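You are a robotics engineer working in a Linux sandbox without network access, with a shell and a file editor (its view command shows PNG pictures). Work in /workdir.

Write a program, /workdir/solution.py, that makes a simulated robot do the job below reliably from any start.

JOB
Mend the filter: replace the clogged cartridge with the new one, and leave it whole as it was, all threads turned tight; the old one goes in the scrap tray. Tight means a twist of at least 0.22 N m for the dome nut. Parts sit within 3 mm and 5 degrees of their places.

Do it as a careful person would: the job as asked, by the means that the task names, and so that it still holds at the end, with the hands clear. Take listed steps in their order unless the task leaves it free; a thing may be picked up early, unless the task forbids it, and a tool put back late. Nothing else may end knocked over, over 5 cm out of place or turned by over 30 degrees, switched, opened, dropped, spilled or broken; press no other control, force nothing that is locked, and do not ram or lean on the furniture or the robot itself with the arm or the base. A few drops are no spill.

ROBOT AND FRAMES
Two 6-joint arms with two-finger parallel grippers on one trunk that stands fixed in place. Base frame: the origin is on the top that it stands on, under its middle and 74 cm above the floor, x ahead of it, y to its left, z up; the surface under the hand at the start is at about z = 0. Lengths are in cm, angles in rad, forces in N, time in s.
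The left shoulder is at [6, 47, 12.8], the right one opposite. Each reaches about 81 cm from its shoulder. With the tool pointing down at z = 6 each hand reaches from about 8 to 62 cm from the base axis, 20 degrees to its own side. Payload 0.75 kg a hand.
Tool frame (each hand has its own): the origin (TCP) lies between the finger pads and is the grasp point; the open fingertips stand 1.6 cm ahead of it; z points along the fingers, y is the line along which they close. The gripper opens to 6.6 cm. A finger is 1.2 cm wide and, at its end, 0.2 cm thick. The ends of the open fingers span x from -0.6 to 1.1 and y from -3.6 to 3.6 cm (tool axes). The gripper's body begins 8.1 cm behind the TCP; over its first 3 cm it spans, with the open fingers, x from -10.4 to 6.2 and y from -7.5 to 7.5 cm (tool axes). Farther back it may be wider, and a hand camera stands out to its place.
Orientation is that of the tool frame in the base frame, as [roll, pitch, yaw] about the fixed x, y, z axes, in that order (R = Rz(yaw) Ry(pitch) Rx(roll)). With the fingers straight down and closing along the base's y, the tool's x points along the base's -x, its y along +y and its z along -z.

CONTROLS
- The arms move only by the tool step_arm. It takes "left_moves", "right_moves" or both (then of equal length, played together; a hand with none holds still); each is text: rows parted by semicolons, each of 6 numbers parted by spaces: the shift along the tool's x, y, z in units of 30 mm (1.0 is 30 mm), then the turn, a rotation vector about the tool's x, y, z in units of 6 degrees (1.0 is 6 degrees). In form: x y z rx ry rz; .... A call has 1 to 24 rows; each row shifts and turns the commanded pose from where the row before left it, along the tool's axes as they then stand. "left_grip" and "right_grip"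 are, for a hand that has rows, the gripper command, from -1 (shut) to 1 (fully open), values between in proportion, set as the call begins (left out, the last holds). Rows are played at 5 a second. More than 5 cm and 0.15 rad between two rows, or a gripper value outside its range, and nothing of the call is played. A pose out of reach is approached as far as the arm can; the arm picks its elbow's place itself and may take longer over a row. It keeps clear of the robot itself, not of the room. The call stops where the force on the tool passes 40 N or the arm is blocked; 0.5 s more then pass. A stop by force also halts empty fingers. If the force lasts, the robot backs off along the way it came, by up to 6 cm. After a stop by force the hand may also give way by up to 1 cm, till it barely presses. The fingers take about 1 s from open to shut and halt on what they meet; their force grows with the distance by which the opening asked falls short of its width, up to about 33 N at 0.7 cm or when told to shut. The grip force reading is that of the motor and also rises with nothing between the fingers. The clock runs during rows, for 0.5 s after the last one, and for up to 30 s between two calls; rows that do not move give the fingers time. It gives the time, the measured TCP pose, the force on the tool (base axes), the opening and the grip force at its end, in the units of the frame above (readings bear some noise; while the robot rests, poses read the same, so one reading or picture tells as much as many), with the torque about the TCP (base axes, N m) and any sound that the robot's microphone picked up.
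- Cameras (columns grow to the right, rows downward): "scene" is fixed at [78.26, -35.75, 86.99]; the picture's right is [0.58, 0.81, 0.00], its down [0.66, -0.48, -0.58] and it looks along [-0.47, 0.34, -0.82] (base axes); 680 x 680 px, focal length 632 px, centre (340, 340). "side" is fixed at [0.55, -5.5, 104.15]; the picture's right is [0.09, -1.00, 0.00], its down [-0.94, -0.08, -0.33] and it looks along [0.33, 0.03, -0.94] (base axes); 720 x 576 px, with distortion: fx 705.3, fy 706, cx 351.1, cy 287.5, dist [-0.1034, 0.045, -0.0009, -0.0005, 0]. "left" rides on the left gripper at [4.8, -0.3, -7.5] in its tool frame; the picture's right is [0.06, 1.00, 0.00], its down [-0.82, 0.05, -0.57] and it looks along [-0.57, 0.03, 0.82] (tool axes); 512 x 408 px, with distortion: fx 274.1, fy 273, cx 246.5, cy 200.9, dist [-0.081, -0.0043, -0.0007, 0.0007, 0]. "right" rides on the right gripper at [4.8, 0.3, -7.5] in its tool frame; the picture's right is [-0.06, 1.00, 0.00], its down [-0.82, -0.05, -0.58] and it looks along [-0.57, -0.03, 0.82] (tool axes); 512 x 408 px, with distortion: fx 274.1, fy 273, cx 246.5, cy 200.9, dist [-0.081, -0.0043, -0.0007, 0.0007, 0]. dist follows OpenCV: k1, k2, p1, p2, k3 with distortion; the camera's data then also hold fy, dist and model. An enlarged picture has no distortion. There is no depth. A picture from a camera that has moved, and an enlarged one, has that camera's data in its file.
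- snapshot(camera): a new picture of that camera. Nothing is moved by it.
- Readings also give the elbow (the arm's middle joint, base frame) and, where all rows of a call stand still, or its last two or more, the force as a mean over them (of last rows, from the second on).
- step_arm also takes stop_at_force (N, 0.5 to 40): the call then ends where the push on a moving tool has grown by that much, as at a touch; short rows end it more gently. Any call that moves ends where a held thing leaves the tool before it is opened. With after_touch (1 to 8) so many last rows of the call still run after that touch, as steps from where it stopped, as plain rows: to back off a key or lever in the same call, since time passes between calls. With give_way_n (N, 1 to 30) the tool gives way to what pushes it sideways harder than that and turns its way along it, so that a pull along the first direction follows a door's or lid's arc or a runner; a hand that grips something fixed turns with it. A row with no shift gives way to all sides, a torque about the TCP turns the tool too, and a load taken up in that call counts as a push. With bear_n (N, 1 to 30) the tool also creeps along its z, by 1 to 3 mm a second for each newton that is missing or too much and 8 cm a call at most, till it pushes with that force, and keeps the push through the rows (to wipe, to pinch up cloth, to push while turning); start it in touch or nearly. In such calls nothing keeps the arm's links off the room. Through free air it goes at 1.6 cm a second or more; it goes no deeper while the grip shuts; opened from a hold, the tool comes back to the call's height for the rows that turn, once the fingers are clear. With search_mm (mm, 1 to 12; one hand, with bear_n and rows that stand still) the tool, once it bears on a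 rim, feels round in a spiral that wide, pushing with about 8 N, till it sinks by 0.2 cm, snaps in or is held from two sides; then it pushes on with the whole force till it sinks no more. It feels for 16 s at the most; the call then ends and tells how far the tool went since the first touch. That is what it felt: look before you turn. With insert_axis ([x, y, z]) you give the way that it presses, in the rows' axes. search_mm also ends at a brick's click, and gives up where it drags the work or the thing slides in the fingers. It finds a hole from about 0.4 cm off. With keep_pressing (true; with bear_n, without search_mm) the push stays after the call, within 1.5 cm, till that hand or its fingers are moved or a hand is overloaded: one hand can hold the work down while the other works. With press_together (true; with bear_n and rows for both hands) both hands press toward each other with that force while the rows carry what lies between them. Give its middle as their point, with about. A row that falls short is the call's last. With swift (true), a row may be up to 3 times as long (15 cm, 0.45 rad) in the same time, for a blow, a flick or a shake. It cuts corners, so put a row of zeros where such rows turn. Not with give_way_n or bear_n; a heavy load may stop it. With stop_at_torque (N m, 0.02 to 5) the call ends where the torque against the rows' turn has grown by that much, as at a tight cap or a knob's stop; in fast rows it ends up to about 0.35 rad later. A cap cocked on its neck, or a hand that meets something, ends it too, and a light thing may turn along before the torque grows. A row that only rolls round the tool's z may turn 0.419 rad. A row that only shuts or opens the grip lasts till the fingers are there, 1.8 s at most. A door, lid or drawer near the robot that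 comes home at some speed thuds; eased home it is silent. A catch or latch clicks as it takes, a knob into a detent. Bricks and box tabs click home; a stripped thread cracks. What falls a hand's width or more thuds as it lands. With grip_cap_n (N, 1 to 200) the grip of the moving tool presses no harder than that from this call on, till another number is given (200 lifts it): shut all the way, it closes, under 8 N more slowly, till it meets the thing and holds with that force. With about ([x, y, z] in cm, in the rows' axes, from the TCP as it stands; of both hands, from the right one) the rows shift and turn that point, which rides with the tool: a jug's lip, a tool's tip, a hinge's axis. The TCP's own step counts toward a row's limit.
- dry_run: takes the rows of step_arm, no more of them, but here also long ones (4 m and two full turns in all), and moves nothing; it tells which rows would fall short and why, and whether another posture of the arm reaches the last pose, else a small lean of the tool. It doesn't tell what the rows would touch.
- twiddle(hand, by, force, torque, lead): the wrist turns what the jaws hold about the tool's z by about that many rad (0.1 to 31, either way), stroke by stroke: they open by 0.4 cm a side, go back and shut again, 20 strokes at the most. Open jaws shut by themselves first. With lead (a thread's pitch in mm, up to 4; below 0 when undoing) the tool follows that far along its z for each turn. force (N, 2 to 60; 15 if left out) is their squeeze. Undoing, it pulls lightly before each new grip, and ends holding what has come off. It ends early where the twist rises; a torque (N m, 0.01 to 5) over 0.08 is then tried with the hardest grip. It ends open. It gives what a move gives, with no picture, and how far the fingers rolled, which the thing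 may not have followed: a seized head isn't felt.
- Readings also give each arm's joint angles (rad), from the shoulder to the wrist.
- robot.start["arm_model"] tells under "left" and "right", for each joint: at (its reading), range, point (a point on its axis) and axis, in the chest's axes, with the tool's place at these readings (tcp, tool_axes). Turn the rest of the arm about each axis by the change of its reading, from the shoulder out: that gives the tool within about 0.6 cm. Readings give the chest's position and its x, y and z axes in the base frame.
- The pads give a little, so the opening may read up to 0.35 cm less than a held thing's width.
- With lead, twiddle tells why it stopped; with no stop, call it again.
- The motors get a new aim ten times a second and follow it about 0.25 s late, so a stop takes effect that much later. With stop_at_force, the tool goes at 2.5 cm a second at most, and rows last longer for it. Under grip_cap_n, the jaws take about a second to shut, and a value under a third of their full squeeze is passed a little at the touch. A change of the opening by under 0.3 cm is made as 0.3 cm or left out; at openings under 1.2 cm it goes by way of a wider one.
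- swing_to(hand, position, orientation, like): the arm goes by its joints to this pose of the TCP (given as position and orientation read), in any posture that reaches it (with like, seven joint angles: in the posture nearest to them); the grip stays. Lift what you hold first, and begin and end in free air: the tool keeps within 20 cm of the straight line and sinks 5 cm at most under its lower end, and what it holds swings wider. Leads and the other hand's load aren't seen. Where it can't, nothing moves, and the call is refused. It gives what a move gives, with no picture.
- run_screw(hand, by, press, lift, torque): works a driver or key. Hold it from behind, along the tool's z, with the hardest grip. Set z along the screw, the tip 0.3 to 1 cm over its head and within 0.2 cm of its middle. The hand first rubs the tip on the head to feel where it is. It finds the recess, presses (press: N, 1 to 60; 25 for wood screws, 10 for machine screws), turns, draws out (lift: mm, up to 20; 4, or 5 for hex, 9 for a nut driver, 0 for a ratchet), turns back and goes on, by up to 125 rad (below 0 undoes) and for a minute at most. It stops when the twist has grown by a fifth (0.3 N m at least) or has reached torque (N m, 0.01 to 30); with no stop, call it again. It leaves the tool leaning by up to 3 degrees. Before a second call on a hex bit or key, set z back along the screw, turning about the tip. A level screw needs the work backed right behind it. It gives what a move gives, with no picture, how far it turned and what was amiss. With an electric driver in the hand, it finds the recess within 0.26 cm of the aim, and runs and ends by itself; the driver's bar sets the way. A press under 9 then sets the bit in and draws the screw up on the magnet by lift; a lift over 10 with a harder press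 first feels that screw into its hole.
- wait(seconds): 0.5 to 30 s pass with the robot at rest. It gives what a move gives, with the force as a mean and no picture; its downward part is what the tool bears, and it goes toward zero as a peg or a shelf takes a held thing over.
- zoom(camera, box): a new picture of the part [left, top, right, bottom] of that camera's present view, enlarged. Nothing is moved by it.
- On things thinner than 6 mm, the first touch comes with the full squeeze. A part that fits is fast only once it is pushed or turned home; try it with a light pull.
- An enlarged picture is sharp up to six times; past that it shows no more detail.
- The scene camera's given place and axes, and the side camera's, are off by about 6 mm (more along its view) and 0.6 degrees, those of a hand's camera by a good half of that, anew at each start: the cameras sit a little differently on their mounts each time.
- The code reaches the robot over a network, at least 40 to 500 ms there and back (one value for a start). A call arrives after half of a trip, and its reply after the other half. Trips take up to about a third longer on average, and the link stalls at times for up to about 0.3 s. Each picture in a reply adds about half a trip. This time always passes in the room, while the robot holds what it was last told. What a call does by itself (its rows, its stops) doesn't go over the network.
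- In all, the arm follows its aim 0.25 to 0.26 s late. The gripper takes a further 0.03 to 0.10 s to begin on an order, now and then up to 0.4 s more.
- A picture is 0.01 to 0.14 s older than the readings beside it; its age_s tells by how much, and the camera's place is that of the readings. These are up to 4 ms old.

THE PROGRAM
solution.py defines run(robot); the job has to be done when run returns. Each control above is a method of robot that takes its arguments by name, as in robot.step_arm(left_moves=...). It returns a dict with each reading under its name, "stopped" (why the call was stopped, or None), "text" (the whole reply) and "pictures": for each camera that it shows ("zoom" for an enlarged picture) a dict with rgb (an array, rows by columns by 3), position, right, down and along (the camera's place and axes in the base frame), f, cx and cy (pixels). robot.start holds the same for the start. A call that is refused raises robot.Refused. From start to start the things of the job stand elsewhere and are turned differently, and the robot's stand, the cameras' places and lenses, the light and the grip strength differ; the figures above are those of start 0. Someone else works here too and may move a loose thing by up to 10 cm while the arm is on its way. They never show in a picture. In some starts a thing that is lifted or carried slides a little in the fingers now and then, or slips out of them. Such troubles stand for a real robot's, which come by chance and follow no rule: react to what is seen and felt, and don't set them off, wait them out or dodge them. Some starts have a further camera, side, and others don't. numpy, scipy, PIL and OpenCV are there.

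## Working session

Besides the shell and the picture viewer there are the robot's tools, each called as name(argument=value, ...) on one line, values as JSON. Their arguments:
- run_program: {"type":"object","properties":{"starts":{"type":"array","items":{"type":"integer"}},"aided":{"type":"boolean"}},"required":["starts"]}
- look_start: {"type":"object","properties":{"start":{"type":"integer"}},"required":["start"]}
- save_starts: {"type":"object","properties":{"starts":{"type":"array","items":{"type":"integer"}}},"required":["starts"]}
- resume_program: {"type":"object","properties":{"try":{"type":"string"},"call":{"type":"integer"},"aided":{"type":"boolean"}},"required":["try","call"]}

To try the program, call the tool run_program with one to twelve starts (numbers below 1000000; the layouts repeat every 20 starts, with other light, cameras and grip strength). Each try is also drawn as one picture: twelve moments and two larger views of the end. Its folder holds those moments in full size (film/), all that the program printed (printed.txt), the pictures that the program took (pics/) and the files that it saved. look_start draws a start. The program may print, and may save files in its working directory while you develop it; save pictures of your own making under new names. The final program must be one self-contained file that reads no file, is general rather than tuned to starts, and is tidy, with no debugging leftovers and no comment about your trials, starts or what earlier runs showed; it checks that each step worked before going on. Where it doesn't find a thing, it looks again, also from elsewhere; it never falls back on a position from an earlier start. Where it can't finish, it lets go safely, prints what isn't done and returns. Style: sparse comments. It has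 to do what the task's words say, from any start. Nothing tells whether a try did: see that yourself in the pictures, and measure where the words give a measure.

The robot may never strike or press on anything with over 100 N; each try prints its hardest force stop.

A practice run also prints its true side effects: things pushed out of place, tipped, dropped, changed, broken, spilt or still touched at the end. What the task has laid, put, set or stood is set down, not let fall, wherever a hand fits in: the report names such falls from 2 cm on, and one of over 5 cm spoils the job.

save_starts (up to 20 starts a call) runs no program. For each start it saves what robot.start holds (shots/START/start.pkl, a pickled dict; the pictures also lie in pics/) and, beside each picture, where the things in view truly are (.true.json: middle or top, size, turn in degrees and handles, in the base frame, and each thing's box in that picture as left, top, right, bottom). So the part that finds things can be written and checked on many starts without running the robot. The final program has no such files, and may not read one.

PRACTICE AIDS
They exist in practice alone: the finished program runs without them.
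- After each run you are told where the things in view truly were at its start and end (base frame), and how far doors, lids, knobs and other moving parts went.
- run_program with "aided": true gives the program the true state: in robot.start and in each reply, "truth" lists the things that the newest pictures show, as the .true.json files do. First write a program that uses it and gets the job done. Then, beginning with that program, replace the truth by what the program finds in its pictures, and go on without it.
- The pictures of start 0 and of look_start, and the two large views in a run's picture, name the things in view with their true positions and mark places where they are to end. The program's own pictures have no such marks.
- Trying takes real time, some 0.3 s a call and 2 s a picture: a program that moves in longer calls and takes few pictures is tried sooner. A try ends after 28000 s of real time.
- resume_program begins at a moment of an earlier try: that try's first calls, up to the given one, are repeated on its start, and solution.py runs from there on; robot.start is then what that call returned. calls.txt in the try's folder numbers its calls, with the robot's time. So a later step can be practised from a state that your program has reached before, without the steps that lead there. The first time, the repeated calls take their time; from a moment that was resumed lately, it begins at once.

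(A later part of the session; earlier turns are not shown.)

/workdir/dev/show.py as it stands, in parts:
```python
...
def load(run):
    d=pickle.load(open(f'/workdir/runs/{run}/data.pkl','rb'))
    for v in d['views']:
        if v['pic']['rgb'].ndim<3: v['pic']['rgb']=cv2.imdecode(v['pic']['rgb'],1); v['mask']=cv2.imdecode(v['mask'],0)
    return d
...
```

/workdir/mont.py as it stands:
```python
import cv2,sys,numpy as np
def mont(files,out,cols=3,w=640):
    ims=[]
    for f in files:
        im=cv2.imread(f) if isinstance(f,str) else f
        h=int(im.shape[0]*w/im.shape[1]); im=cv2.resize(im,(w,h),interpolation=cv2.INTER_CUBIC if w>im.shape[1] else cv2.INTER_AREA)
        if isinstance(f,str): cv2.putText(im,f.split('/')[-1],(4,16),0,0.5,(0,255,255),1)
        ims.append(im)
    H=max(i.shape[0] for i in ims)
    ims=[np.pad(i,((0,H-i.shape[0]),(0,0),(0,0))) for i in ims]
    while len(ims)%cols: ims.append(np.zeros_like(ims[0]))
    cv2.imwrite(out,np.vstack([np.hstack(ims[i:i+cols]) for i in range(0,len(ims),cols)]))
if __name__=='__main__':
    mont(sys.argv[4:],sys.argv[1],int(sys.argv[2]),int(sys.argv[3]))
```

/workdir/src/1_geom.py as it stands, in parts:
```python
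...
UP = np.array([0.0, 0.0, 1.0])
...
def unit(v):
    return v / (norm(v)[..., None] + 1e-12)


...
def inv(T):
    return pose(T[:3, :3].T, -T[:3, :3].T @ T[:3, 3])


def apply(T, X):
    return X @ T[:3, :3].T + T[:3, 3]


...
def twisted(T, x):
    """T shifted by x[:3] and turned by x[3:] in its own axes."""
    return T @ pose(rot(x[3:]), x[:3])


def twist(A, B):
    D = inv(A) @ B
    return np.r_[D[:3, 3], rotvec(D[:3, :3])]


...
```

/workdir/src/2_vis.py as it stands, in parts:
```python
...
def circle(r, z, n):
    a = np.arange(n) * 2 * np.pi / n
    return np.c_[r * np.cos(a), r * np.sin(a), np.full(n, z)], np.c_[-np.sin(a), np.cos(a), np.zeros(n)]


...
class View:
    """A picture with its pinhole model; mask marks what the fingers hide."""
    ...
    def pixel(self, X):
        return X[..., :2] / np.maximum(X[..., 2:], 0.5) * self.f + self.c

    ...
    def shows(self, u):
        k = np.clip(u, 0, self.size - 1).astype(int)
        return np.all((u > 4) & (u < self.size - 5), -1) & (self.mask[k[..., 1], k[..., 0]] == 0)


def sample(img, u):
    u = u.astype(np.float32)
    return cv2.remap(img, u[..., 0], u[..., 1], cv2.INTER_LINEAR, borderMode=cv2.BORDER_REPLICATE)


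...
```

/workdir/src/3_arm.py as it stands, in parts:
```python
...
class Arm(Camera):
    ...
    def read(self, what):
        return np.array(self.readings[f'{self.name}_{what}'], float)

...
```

View /workdir/runs/020_start30/film.png

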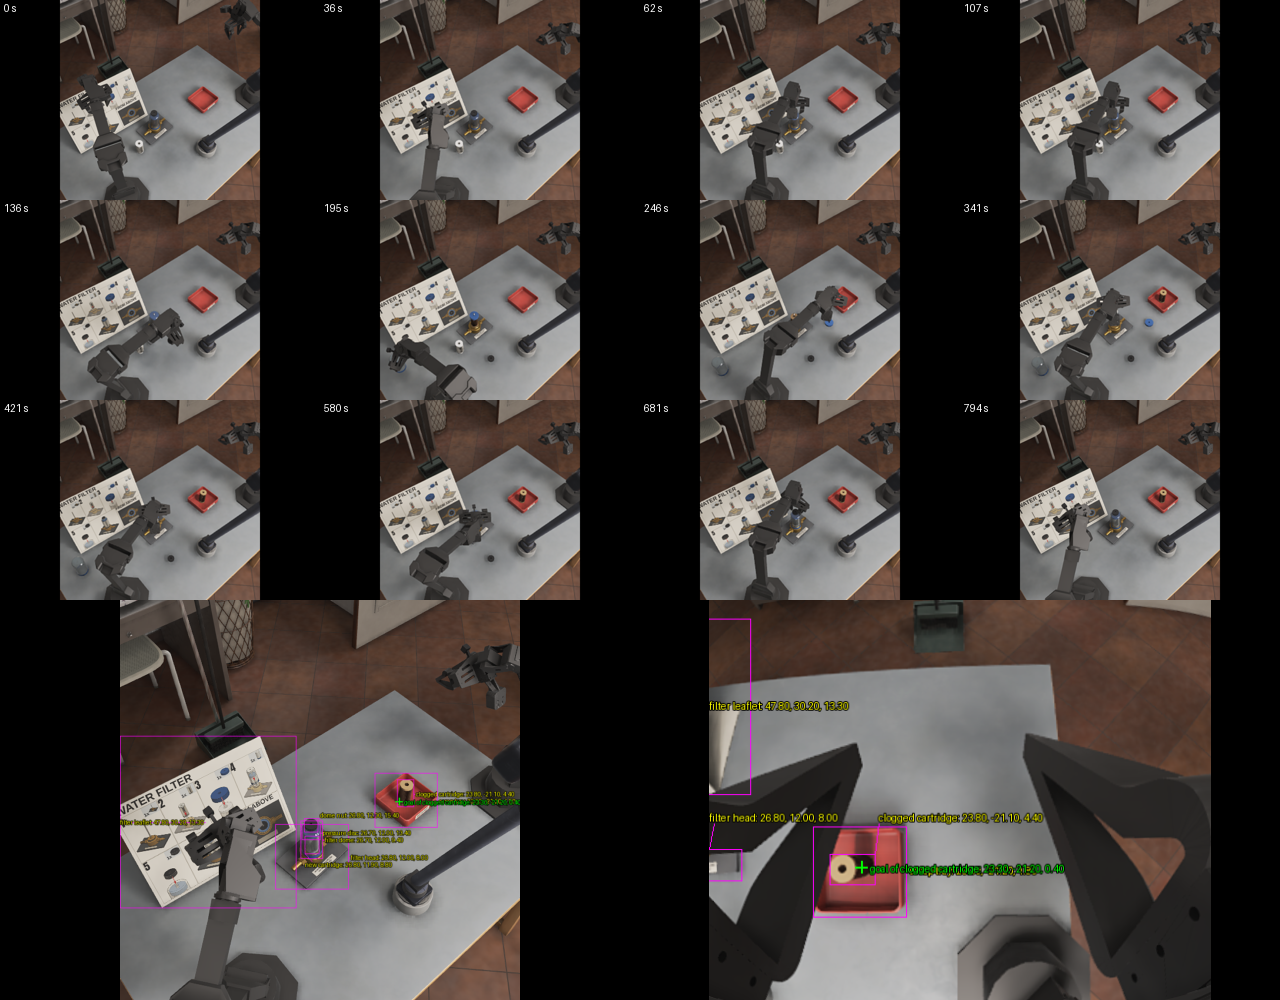

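```bash
cd /workdir; grep "filter head" runs/020_start30/printed.txt | awk '{print $1, $(NF-4),$(NF-3),$(NF)}' | uniq -f1 | head -30; sed -n '/STEP fit dome t/,/DONE fit dome /p' runs/020_start30/printed.txt | cut -c1-190
```

```text
t19 [26.9, 12.8, -86.0
t533 [26.6, 12.3, -83.0
t542 [26.6, 12.2, -83.0
t567 [26.8, 12.0, -83.0
STEP fit dome t 421.3 call 250
CHECKPOINT fit_dome call 250 t 421.3
  t429 v69 f63 left dome ok 0.88/293 jump [ 0.02 -0.09  0.12] at [33.2  55.78  5.37] tilt 0.0 true [31.6, 55.7, 5.4] 0 -15.0 
  settle left [32.74 55.42 20.43] calls 0 err [ 0.05 -0.22 -0.22] deg [ 0.3 -0.2  0.1] F [-0.  1. -4.]
  settle left [32.74 55.42 13.43] calls 1 err [ 0.06 -0.    0.23] deg [-0.1  0.4  0.2] F [ 3. -0.  1.]
  t432 v70 f64 left dome ok 0.93/309 jump [-0.01  0.05  0.05] at [33.19 55.79  5.37] tilt 0.1 true [31.6, 55.7, 5.4] 0 -15.0 
  settle left [32.73 55.43 13.43] calls 0 err [ 0.18 -0.16  0.18] deg [-0.1  0.3  0.2] F [ 3. -0.  1.]
  settle left [32.73 55.43  9.43] calls 3 err [ 0.04 -0.04 -0.2 ] deg [-0.  -0.3  0.1] F [ 5. -0. -4.]
  t438 v71 f65 left dome ok 0.93/278 jump [ 0.02  0.02 -0.  ] at [33.19 55.79  5.37] tilt 0.1 true [31.6, 55.7, 5.4] 0 -15.0 
  settle left [32.73 55.43  9.43] calls 1 err [ 0.06 -0.06 -0.17] deg [ 0.  -0.3  0.1] F [ 4. -0. -2.]
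  t444 v72 f66 left dome ok 0.86/243 jump [ 0.04 -0.02  0.09] at [33.14 55.66  7.52] tilt 0.0 true [31.5, 55.6, 7.4] 1 -15.0 [-3.63  0.02  8.45]
  t452 v73 f67 left filter head ok 0.88/335 jump [-0.05 -0.03 -0.07] at [28.37 12.97  7.94] tilt 0.2 true [26.9, 12.8, 8.0] 0 -86.0 
  t454 v74 f68 left dome ok 0.87/200 jump [ 0.02 -0.01  0.  ] at [28.22 12.91 23.33] tilt 2.0 true [26.9, 12.8, 23.3] 0 -89.0 [-3.84  0.12  8.33]
  t454 v75 f69 left filter head ok 0.77/187 jump [-0.03 -0.12  0.01] at [28.37 12.97  7.94] tilt 0.2 true [26.9, 12.8, 8.0] 0 -86.0 
  settle left [27.93 13.33 24.15] calls 2 err [-0.05  0.06 -0.05] deg [-0.2 -0.2 -0.1] F [-0.  1. -2.]
  t464 v76 f70 left dome ok 0.90/213 jump [ 0.13 -0.13 -0.01] at [28.29 13.1  20.13] tilt 3.3 true [26.8, 12.9, 20.1] 4 -90.0 [-4.16 -0.11  8.14]
  t464 v77 f71 left filter head ok 0.84/178 jump [0.03 0.08 0.01] at [28.37 12.97  7.94] tilt 0.2 true [26.9, 12.8, 8.0] 0 -86.0 
  settle left [27.79 13.43 24.11] calls 4 err [-0.01  0.03 -0.08] deg [ 0.1 -0.1 -0. ] F [ 1. -1. -2.]
  t475 v78 f72 left dome ok 0.87/208 jump [ 0.1  -0.09  0.03] at [28.22 13.08 20.43] tilt 4.0 true [26.9, 12.9, 20.4] 3 -90.0 [-4.67 -0.2   7.75]
  t475 v79 f73 left filter head ok 0.88/211 jump [-0.02 -0.03  0.  ] at [28.37 12.97  7.94] tilt 0.2 true [26.9, 12.8, 8.0] 0 -86.0 
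  settle left [27.84 13.29 24.02] calls 2 err [0.03 0.05 0.07] deg [-0.  0. -0.] F [ 0. -2.  0.]
  t483 v80 f74 left dome ok 0.87/223 jump [ 0.1  -0.07 -0.04] at [28.38 12.95 20.17] tilt 1.7 true [26.9, 12.9, 20.2] 3 -91.0 [-4.8  -0.11  7.7 ]
  t483 v81 f75 left filter head ok 0.89/228 jump [ 0.01  0.01 -0.02] at [28.37 12.97  7.94] tilt 0.2 true [26.9, 12.8, 8.0] 0 -86.0 
  settle left [27.84 13.55 24.04] calls 3 err [-0.04  0.05  0.02] deg [ 0.1  0.  -0.3] F [-1.  3. -1.]
   lower dome (15, 14, 12.9) fits 8 [-0.03  0.02 12.64] [ 1.8 -3.6 -0.1]
  t494 v82 f76 left dome ok 0.92/160 jump [ 0.05 -0.08  0.05] at [28.18 13.01 12.28] tilt 4.1 true [26.7, 12.7, 12.2] 1 -91.0 [-5.25 -0.34  7.26]
  t494 v83 f77 left filter head ok 0.94/225 jump [0.08 0.   0.03] at [28.38 12.97  7.94] tilt 0.2 true [26.9, 12.8, 8.0] 0 -86.0 
  settle left [27.82 13.44 15.42] calls 1 err [ 0.02  0.07 -0.11] deg [-0.1 -0.1 -0.2] F [-1. -0.  1.]
  t503 v84 f78 left dome ok 0.88/166 jump [0.03 0.04 0.06] at [28.3  13.03 11.82] tilt 2.1 true [26.8, 12.8, 11.8] 2 -93.0 [-5.45 -0.21  7.  ]
  t503 v85 f79 left filter head ok 0.90/208 jump [ 0.05  0.   -0.01] at [28.38 12.97  7.94] tilt 0.2 true [26.9, 12.8, 8.0] 0 -86.0 
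  settle left [27.81 13.43 15.34] calls 3 err [ 0.08  0.04 -0.03] deg [-0.1 -0.2  0.2] F [ 0.  1. -2.]
  t514 v86 f80 left dome ok 0.85/163 jump [ 0.05 -0.02  0.04] at [28.14 13.03 11.72] tilt 2.3 true [26.7, 12.8, 11.7] 1 -93.0 [-5.67 -0.19  6.73]
  t514 v87 f81 left filter head ok 0.89/195 jump [ 0.01  0.03 -0.02] at [28.38 12.97  7.94] tilt 0.2 true [26.9, 12.8, 8.0] 0 -86.0 
  settle left [27.88 13.27 15.27] calls 10 err [ 0.04  0.11 -0.08] deg [ 0.  -0.2  0.2] F [-5. 12. -4.]
  t533 v88 f82 left dome ok 0.84/161 jump [ 0.14 -0.16  0.01] at [28.16 12.78 12.07] tilt 4.5 true [26.7, 12.4, 12.0] 1 -94.0 [-6.12 -0.31  6.18]
  t533 v89 f83 left filter head ok 0.85/195 jump [-0.17 -0.51  0.04] at [28.18 12.47  7.95] tilt 0.2 true [26.6, 12.3, 8.0] 0 -83.0 
  settle left [27.73 13.   15.18] calls 1 err [-0.    0.    0.02] deg [-0.4 -0.2 -0.3] F [-4.  5.  2.]
  t542 v90 f84 left dome ok 0.74/148 jump [0.01 0.1  0.11] at [27.92 12.25 11.88] tilt 4.1 true [26.6, 12.1, 11.8] 2 -95.0 [-6.18  0.26  5.94]
  t542 v91 f85 left filter head ok 0.85/195 jump [-0.07 -0.06 -0.  ] at [28.16 12.44  7.95] tilt 0.2 true [26.6, 12.2, 8.0] 0 -83.0 
  settle left [27.58 12.84 15.05] calls 3 err [-0.02 -0.07  0.08] deg [-0.3 -0.1 -0.1] F [-1. -0.  1.]
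  t553 v92 f86 left dome ok 0.78/170 jump [0.02 0.02 0.03] at [28.01 12.35 11.72] tilt 1.2 true [26.7, 12.2, 11.7] 1 -94.0 [-6.25  0.29  5.8 ]
  t553 v93 f87 left filter head ok 0.88/207 jump [-0.01 -0.03 -0.01] at [28.15 12.43  7.95] tilt 0.2 true [26.6, 12.2, 8.0] 0 -83.0 
  settle left [27.86 12.73 15.01] calls 6 err [-0.06  0.02 -0.03] deg [ 0.1 -0.  -0.1] F [-6.  5.  1.]
  t567 v94 f88 left dome ok 0.83/171 jump [-0.03 -0.02  0.03] at [28.44 12.44 12.02] tilt 2.6 true [26.9, 12.1, 12.0] 2 -94.0 [-6.31 -0.18  5.67]
  t567 v95 f89 left filter head ok 0.84/201 jump [ 0.14 -0.19  0.04] at [28.18 12.38  7.95] tilt 0.2 true [26.8, 12.0, 8.0] 0 -83.0 
  settle left [27.71 12.85 14.97] calls 4 err [ 0.02  0.04 -0.1 ] deg [-0.1 -0.4  0.2] F [ 0. -2. -2.]
   lower dome (6.5, 4.8, 3.6) fits 14 [0.17 0.2  3.99] [0.3 1.9 4.1]
  t581 v96 f90 left filter head ok 0.95/259 jump [ 0.09 -0.13  0.01] at [28.2  12.35  7.95] tilt 0.2 true [26.8, 12.0, 8.0] 0 -83.0 
  t581 v97 f91 left dome ok 0.90/216 jump [-0.05 -0.03 -0.01] at [28.12 12.34  9.34] tilt 0.3 true [26.7, 11.9, 9.4] 0 -95.0 [-0.03 -0.1   3.99]
DONE fit dome local [-0.03 -0.1   3.99] true rel [-0.1 -0.1  1.4]
```

```bash
cd /workdir; python3 dev/show.py b3 2 800 020_start30 f66 f68 v74 f76 && echo ok; grep -E " dome (ok|NO)" runs/020_start20/printed.txt runs/020_start30/printed.txt runs/017_start16/printed.txt | cut -c1-200 | grep -v "t4[4-9][0-9] v[78].*left\|t5.*left"
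```

```text
ok
runs/020_start20/printed.txt:  t209 v28 f22 right dome ok 0.93/257 jump [0.05 0.09 0.  ] at [35.54 -4.39 22.53] tilt 0.7 true [36.6, -4.4, 22.6] 1 -112.0 [-3.94 -0.    8.42]
runs/020_start20/printed.txt:  t218 v29 f23 right dome ok 0.84/236 jump [ 0.01 -0.03  0.02] at [ 10.87 -17.84  10.  ] tilt 1.8 true [11.9, -17.9, 10.1] 1 -86.0 [-3.77 -0.18  8.49]
runs/020_start20/printed.txt:  t228 v30 f24 right dome ok 0.99/330 jump [-0.09 -0.2  -0.11] at [ 10.88 -17.95   5.35] tilt 0.0 true [11.9, -18.0, 5.4] 0 -86.0 
runs/020_start20/printed.txt:  t462 v67 f61 right dome ok 0.84/278 jump [-0.07 -0.02 -0.01] at [ 11.   -17.97   5.34] tilt 0.0 true [11.9, -18.0, 5.4] 0 -86.0 
runs/020_start20/printed.txt:  t465 v68 f62 right dome ok 0.92/305 jump [ 0.04 -0.03 -0.07] at [ 11.   -17.98   5.34] tilt 0.0 true [11.9, -18.0, 5.4] 0 -86.0 
runs/020_start20/printed.txt:  t470 v69 f63 right dome ok 0.99/302 jump [ 0.08 -0.02 -0.07] at [ 11.02 -17.98   5.34] tilt 0.0 true [11.9, -18.0, 5.4] 0 -86.0 
runs/020_start20/printed.txt:  t477 v70 f64 right dome ok 0.81/229 jump [0.13 0.04 0.04] at [ 11.04 -18.4    7.13] tilt 0.7 true [11.9, -18.4, 7.2] 0 -86.0 [-4.1  -0.02  8.48]
runs/020_start20/printed.txt:  t487 v72 f66 right dome ok 0.97/268 jump [-0.01  0.01 -0.  ] at [35.59 -4.19 23.08] tilt 0.6 true [36.5, -4.3, 23.1] 1 -111.0 [-4.09  0.02  8.49]
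runs/020_start20/printed.txt:  t498 v74 f68 right dome ok 0.94/171 jump [-0.    0.01  0.01] at [35.69 -4.14 12.25] tilt 0.2 true [36.5, -4.1, 12.2] 0 -111.0 [-4.08  0.02  8.49]
runs/020_start20/printed.txt:  t510 v77 f71 right dome ok 0.98/207 jump [ 0.02 -0.    0.08] at [35.84 -4.11  9.43] tilt 0.2 true [36.6, -4.1, 9.4] 0 -111.0 [0.   0.01 4.08]
runs/020_start30/printed.txt:  t185 v28 f22 left dome ok 0.86/221 jump [-0.09  0.07  0.04] at [28.28 13.02 22.28] tilt 1.3 true [27.0, 13.0, 22.3] 1 -86.0 [-4.02 -0.16  8.57]
runs/020_start30/printed.txt:  t195 v29 f23 left dome ok 0.84/234 jump [-0.03 -0.01 -0.  ] at [33.27 55.92  9.92] tilt 2.6 true [31.5, 55.8, 9.7] 1 -14.0 [-3.59 -0.05  8.78]
runs/020_start30/printed.txt:  t204 v30 f24 left dome ok 0.88/293 jump [-0.2  -0.25  0.21] at [33.27 55.84  5.36] tilt 0.0 true [31.6, 55.7, 5.4] 0 -15.0 
runs/020_start30/printed.txt:  t429 v69 f63 left dome ok 0.88/293 jump [ 0.02 -0.09  0.12] at [33.2  55.78  5.37] tilt 0.0 true [31.6, 55.7, 5.4] 0 -15.0 
runs/020_start30/printed.txt:  t432 v70 f64 left dome ok 0.93/309 jump [-0.01  0.05  0.05] at [33.19 55.79  5.37] tilt 0.1 true [31.6, 55.7, 5.4] 0 -15.0 
runs/020_start30/printed.txt:  t438 v71 f65 left dome ok 0.93/278 jump [ 0.02  0.02 -0.  ] at [33.19 55.79  5.37] tilt 0.1 true [31.6, 55.7, 5.4] 0 -15.0 
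runs/017_start16/printed.txt:  t422 v14 f14 right dome ok 0.82/272 jump [-0.07  0.03 -0.02] at [ 15.16 -15.97   5.34] tilt 0.0 true [15.4, -16.0, 5.4] 0
runs/017_start16/printed.txt:  t425 v15 f15 right dome ok 0.97/321 jump [ 0.04  0.02 -0.06] at [ 15.17 -15.97   5.34] tilt 0.0 true [15.4, -16.0, 5.4] 0
runs/017_start16/printed.txt:  t430 v16 f16 right dome ok 0.96/294 jump [ 0.05 -0.03 -0.07] at [ 15.18 -15.97   5.34] tilt 0.0 true [15.4, -16.0, 5.4] 0
runs/017_start16/printed.txt:  t435 v17 f17 right dome ok 0.81/230 jump [-0.02  0.09  0.02] at [ 15.08 -16.23   7.01] tilt 1.0 true [15.3, -16.3, 7.1] 0
runs/017_start16/printed.txt:  t443 v19 f19 right dome ok 0.93/213 jump [0.03 0.04 0.01] at [36.34  0.15 23.54] tilt 2.7 true [36.8, 0.1, 23.6] 2
runs/017_start16/printed.txt:  t456 v21 f21 right dome ok 0.90/158 jump [-0.  0.  0.] at [36.84  0.4  12.85] tilt 0.7 true [37.2, 0.3, 12.9] 2
```

View /workdir/my/b3.png

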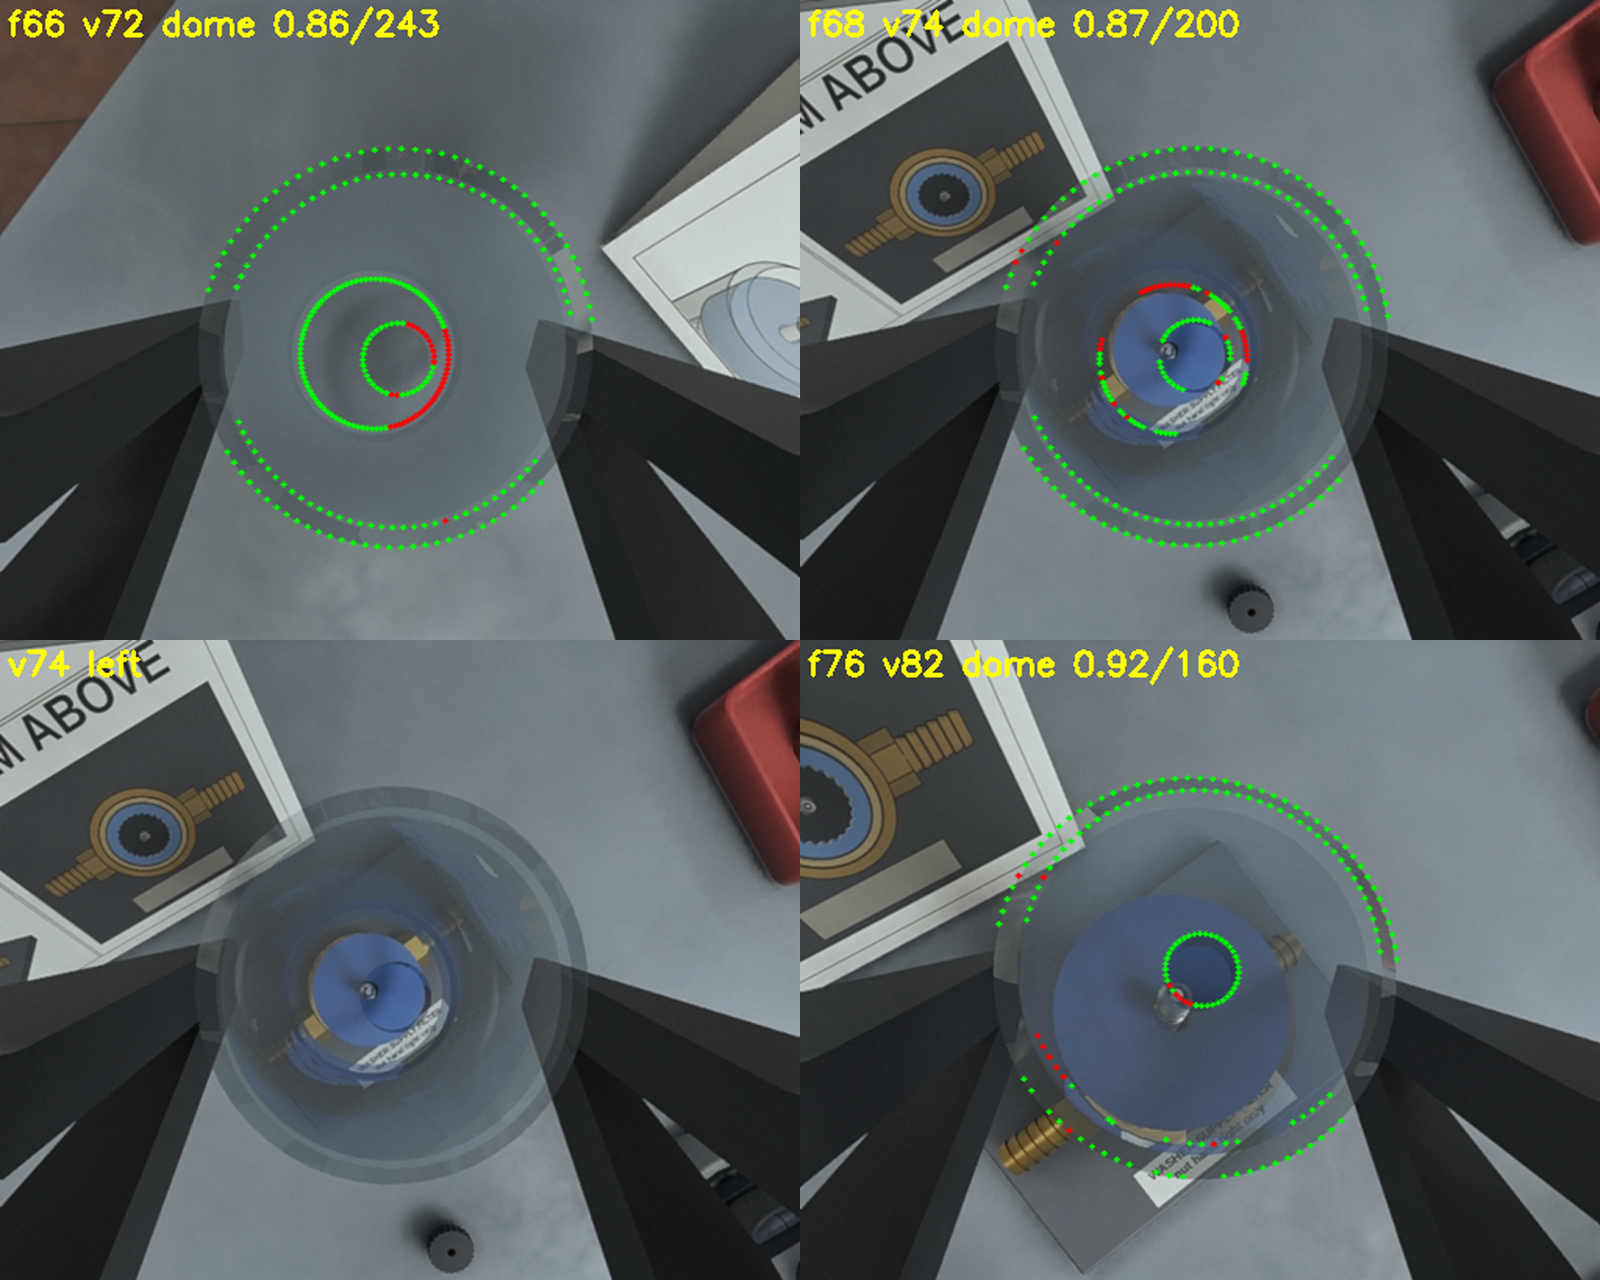

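```bash
cd /workdir; cat > dev/o6.py <<'E'
import sys; sys.path[:0]=['/workdir','/workdir/dev']
from show import *
ims=[]
for run,vs in (('020_start30',(69,71,72)),('020_start20',(67,69,70))):
    d=load(run)
    for i in vs:
        v=d['views'][i]; img=v['pic']['rgb'][:,:,::-1].astype(np.float32); h,w=img.shape[:2]
        c=img[h//2-150:h//2+170,w//2-160:w//2+160]; c=cv2.resize(c,None,fx=2,fy=2,interpolation=cv2.INTER_CUBIC)
        c=(c-cv2.GaussianBlur(c,(0,0),12))*7+128
        ims.append(np.clip(c,0,255).astype(np.uint8))
mont(ims,'/workdir/my/b4.png',3,600)
E
python3 dev/o6.py && echo ok
```

```text
ok
```

View /workdir/my/b4.png

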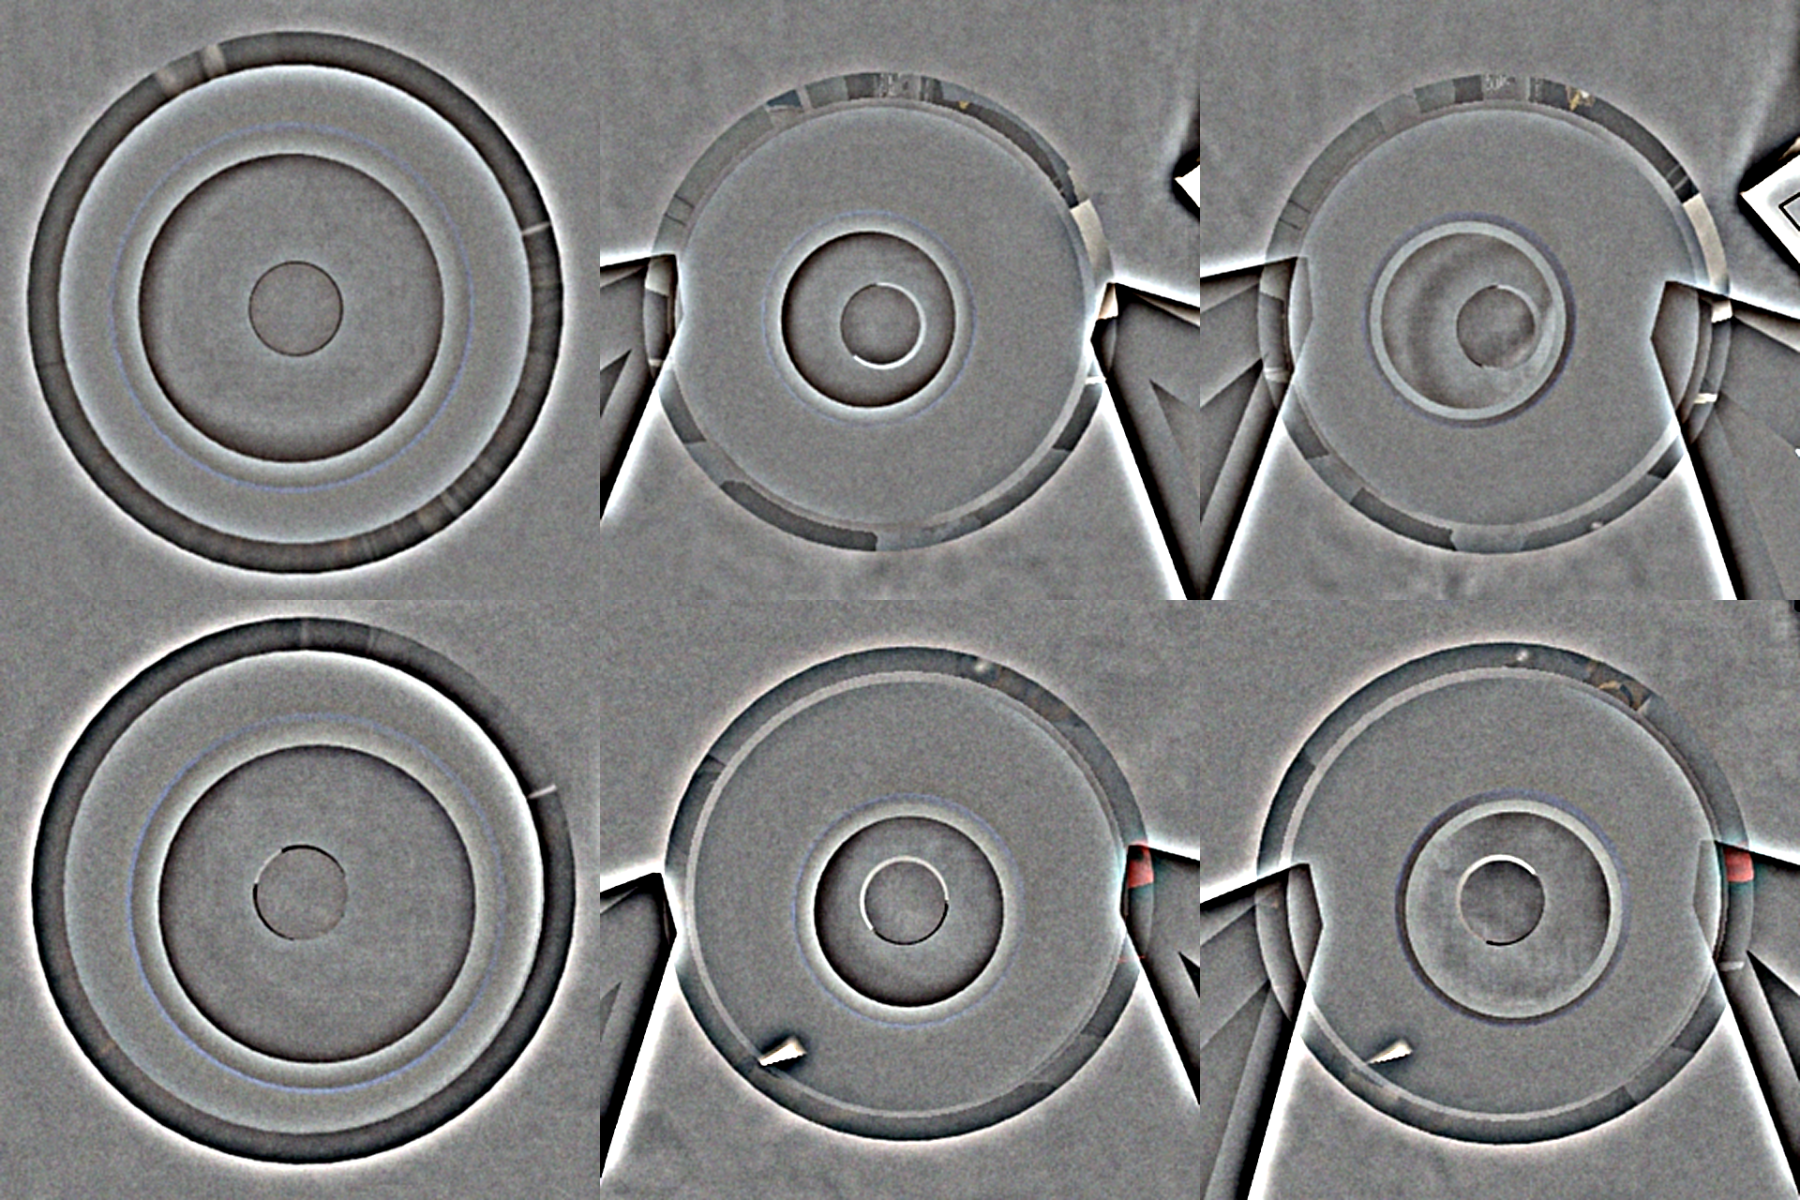

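```bash
cd /workdir; cat > dev/o7.py <<'E'
import sys; sys.path[:0]=['/workdir','/workdir/dev']
from show import *
exec(open('/workdir/src/1_geom.py').read()); exec(open('/workdir/src/2_vis.py').read())
from scipy.optimize import least_squares
np.set_printoptions(precision=3,suppress=True,linewidth=200)
V=[]
for run,fs in (('020_start30',(23,24,63,64,65,66)),('020_start20',(23,24,61,62,63,64)),('017_start16',(14,15,16,17))):
    d=load(run)
    for i in fs:
        f=d['fits'][i]; v=d['views'][f['view']]; view=View(v['pic']); view.mask=v['mask']; V.append([view,f['T'],f['T'],run,i,v['eye']])
R=np.array([[2.8,10.3],[2.4,10.7],[2.52,10.0],[2.52,0],[2.8,0],[0.48,10.4]]); pol=[0,0,0,1,-1,0]
for it,reach in enumerate((7,5,3,2,2,2)):
    obs=[]
    for j,(view,T,*_) in enumerate(V):
        dist=inv(T)[2,3]-10.7
        for k,(r,z) in enumerate(R):
            if k in (1,2) and (dist>9 or reach>3): continue
            X,D=circle(r,z,120); u=view.pixel(apply(T,X)); c=view.pixel(apply(T,z*UP)); n=unit(u-c); ok=view.shows(u)
            s=np.arange(-reach-.5,reach+.51,.25); al=np.c_[-n[:,1],n[:,0]]
            P=sum(sample(view.img,u[:,None]+s[:,None]*n[:,None]+o*al[:,None]).mean(2) for o in (-2,0,2))/3; g=P[:,4:]-P[:,:-4]; g=g*pol[k] if pol[k] else abs(g)
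            i=g.argmax(1); ok&=(i>0)&(i<g.shape[1]-1)&(g.max(1)>1)
            obs.append((j,k,X[ok]/r*[1,1,0],(u+s[2:-2][i][:,None]*n)[ok],n[ok]))
    def RR(p): return np.array([[2.8,p[0]],[p[1],10.7],[p[2],p[3]],[p[2],0],[p[4],0],[p[5],p[6]]])
    def res(p):
        Q=RR(p); Ts=[twisted(v[1],np.r_[p[7+5*j:12+5*j],0]) for j,v in enumerate(V)]
        return np.concatenate([((V[j][0].pixel(apply(Ts[j],X*Q[k,0]+Q[k,1]*UP))-u)*n).sum(1) for j,k,X,u,n in obs]+[(p[:7]-p0[:7])*(100 if reach>3 else 3)])
    p0=np.r_[R[0,1],R[1,0],R[2],R[4,0],R[5],np.zeros(5*len(V))]
    r=least_squares(res,p0,loss='cauchy',f_scale=0.7,max_nfev=15); R=RR(r.x); print(it,R.ravel(),np.median(abs(r.fun)),[sum(len(o[2]) for o in obs if o[1]==k) for k in range(6)])
    for j,v in enumerate(V): v[1]=twisted(v[1],np.r_[r.x[7+5*j:12+5*j],0])
for v in V: print(v[3],v[4],inv(v[1])[:3,3],twist(v[2],v[1])[:3],np.degrees(twist(v[2],v[1])[3:5]),'world tilt',np.degrees((v[5]@v[1])[:2,2]))
E
python3 dev/o7.py
```

```text
0 [ 2.8   10.424  2.4   10.7    2.507 10.     2.507  0.     2.81   0.     0.495 10.17 ] 0.21722700237364279 [1844, 0, 0, 1634, 886, 1901]
1 [ 2.8   10.421  2.4   10.7    2.507 10.     2.507  0.     2.811  0.     0.497 10.06 ] 0.22776971791015455 [1843, 0, 0, 1587, 726, 1909]
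2 [ 2.8   10.296  2.397 10.7    2.494 10.095  2.494  0.     2.793  0.     0.498  9.904] 0.20206091267487034 [1836, 726, 606, 1533, 763, 1854]
3 [ 2.8   10.315  2.406 10.7    2.496 10.112  2.496  0.     2.796  0.     0.498  9.909] 0.19510517324299387 [1833, 782, 786, 1525, 754, 1810]
4 [ 2.8   10.315  2.406 10.7    2.496 10.112  2.496  0.     2.796  0.     0.498  9.91 ] 0.2345342701413906 [1832, 784, 785, 1525, 754, 1809]
5 [ 2.8   10.313  2.405 10.7    2.496 10.11   2.496  0.     2.796  0.     0.498  9.908] 0.2373834467937626 [1832, 784, 787, 1525, 752, 1810]
020_start30 23 [-0.407  0.551 17.872] [-0.182 -0.155 -0.088] [-0.927  1.047] world tilt [-1.148 -0.318]
020_start30 24 [-0.084  0.526 22.841] [ 0.032 -0.026 -0.084] [-0.116 -0.198] world tilt [-0.534  0.319]
020_start30 63 [-0.113  0.072 28.611] [ 0.044 -0.048 -0.138] [-0.268 -0.244] world tilt [-0.302  0.232]
020_start30 64 [-0.117  0.165 21.998] [ 0.024 -0.024 -0.085] [-0.135 -0.148] world tilt [-0.289  0.165]
020_start30 65 [-0.107  0.255 17.578] [ 0.02  -0.011 -0.044] [-0.057 -0.129] world tilt [-0.237  0.136]
020_start30 66 [-0.3    0.506 17.556] [-0.005  0.045 -0.062] [0.21  0.018] world tilt [ 0.114 -0.447]
020_start20 23 [ 0.036  0.217 18.122] [ 0.237  0.086 -0.062] [ 0.495 -1.395] world tilt [ 0.334 -0.197]
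020_start20 24 [ 0.335 -0.222 23.342] [ 0.008 -0.012 -0.101] [-0.087 -0.084] world tilt [0.103 0.332]
020_start20 61 [ 0.19  -0.536 29.79 ] [ 0.038 -0.049 -0.19 ] [-0.318 -0.237] world tilt [-0.041  0.406]
020_start20 62 [ 0.041 -0.234 22.441] [ 0.025 -0.022 -0.105] [-0.139 -0.149] world tilt [-0.039  0.293]
020_start20 63 [-0.049 -0.223 18.249] [ 0.014 -0.01  -0.05 ] [-0.119 -0.138] world tilt [-0.017  0.249]
020_start20 64 [ 0.107 -0.277 18.253] [ 0.065  0.004 -0.052] [-0.022 -0.447] world tilt [0.068 0.625]
017_start16 14 [ 0.335 -0.422 29.064] [ 0.034 -0.024 -0.157] [-0.154 -0.21 ] world tilt [-0.055  0.27 ]
017_start16 15 [ 0.263 -0.179 21.9  ] [ 0.02 -0.01 -0.1 ] [-0.071 -0.136] world tilt [-0.093  0.194]
017_start16 16 [ 0.243 -0.355 17.912] [ 0.01   0.01  -0.047] [-0.032 -0.179] world tilt [-0.167  0.2  ]
017_start16 17 [ 0.382 -0.401 17.894] [-0.018 -0.245 -0.052] [-1.447  0.138] world tilt [-0.091  0.433]
```

```bash
cd /workdir; cat > dev/o8.py <<'E'
import sys; sys.path[:0]=['/workdir','/workdir/dev']
from show import *
exec(open('/workdir/src/1_geom.py').read()); exec(open('/workdir/src/2_vis.py').read())
np.set_printoptions(precision=2,suppress=True,linewidth=200)
ims=[]
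for run in ('020_start30','020_start20','014_start16','013_start3'):
    d=load(run); f=next(f for f in d['fits'] if f['name']=='filter head' and f['ok']); v=d['views'][f['view']]; view=View(v['pic']); T=f['T']
    c=view.pixel(apply(T,4.5*UP)).astype(int); S=5; H=75
    img=cv2.resize(cv2.copyMakeBorder(v['pic']['rgb'][:,:,::-1],H,H,H,H,0)[c[1]:c[1]+2*H,c[0]:c[0]+2*H],None,fx=S,fy=S,interpolation=cv2.INTER_CUBIC); img=np.clip(img*1.6,0,255).astype(np.uint8)
    for r,z in ((2.8,4),(2.8,4.9)):
        for u in view.pixel(apply(T,circle(r,z,40)[0])): cv2.circle(img,tuple(((u+.5-c+H)*S).astype(int).tolist()),2,(0,255,0),-1)
    ims.append(img); print(run,inv(T)[:3,3])
mont(ims,'/workdir/my/b5.png',2,700)
E
python3 dev/o8.py && echo ok
```

```text
020_start30 [-15.69  -6.13  44.45]
020_start20 [-25.37 -25.81  45.33]
014_start16 [-23.87 -20.71  44.45]
013_start3 [-26.33 -16.9   44.97]
ok
```

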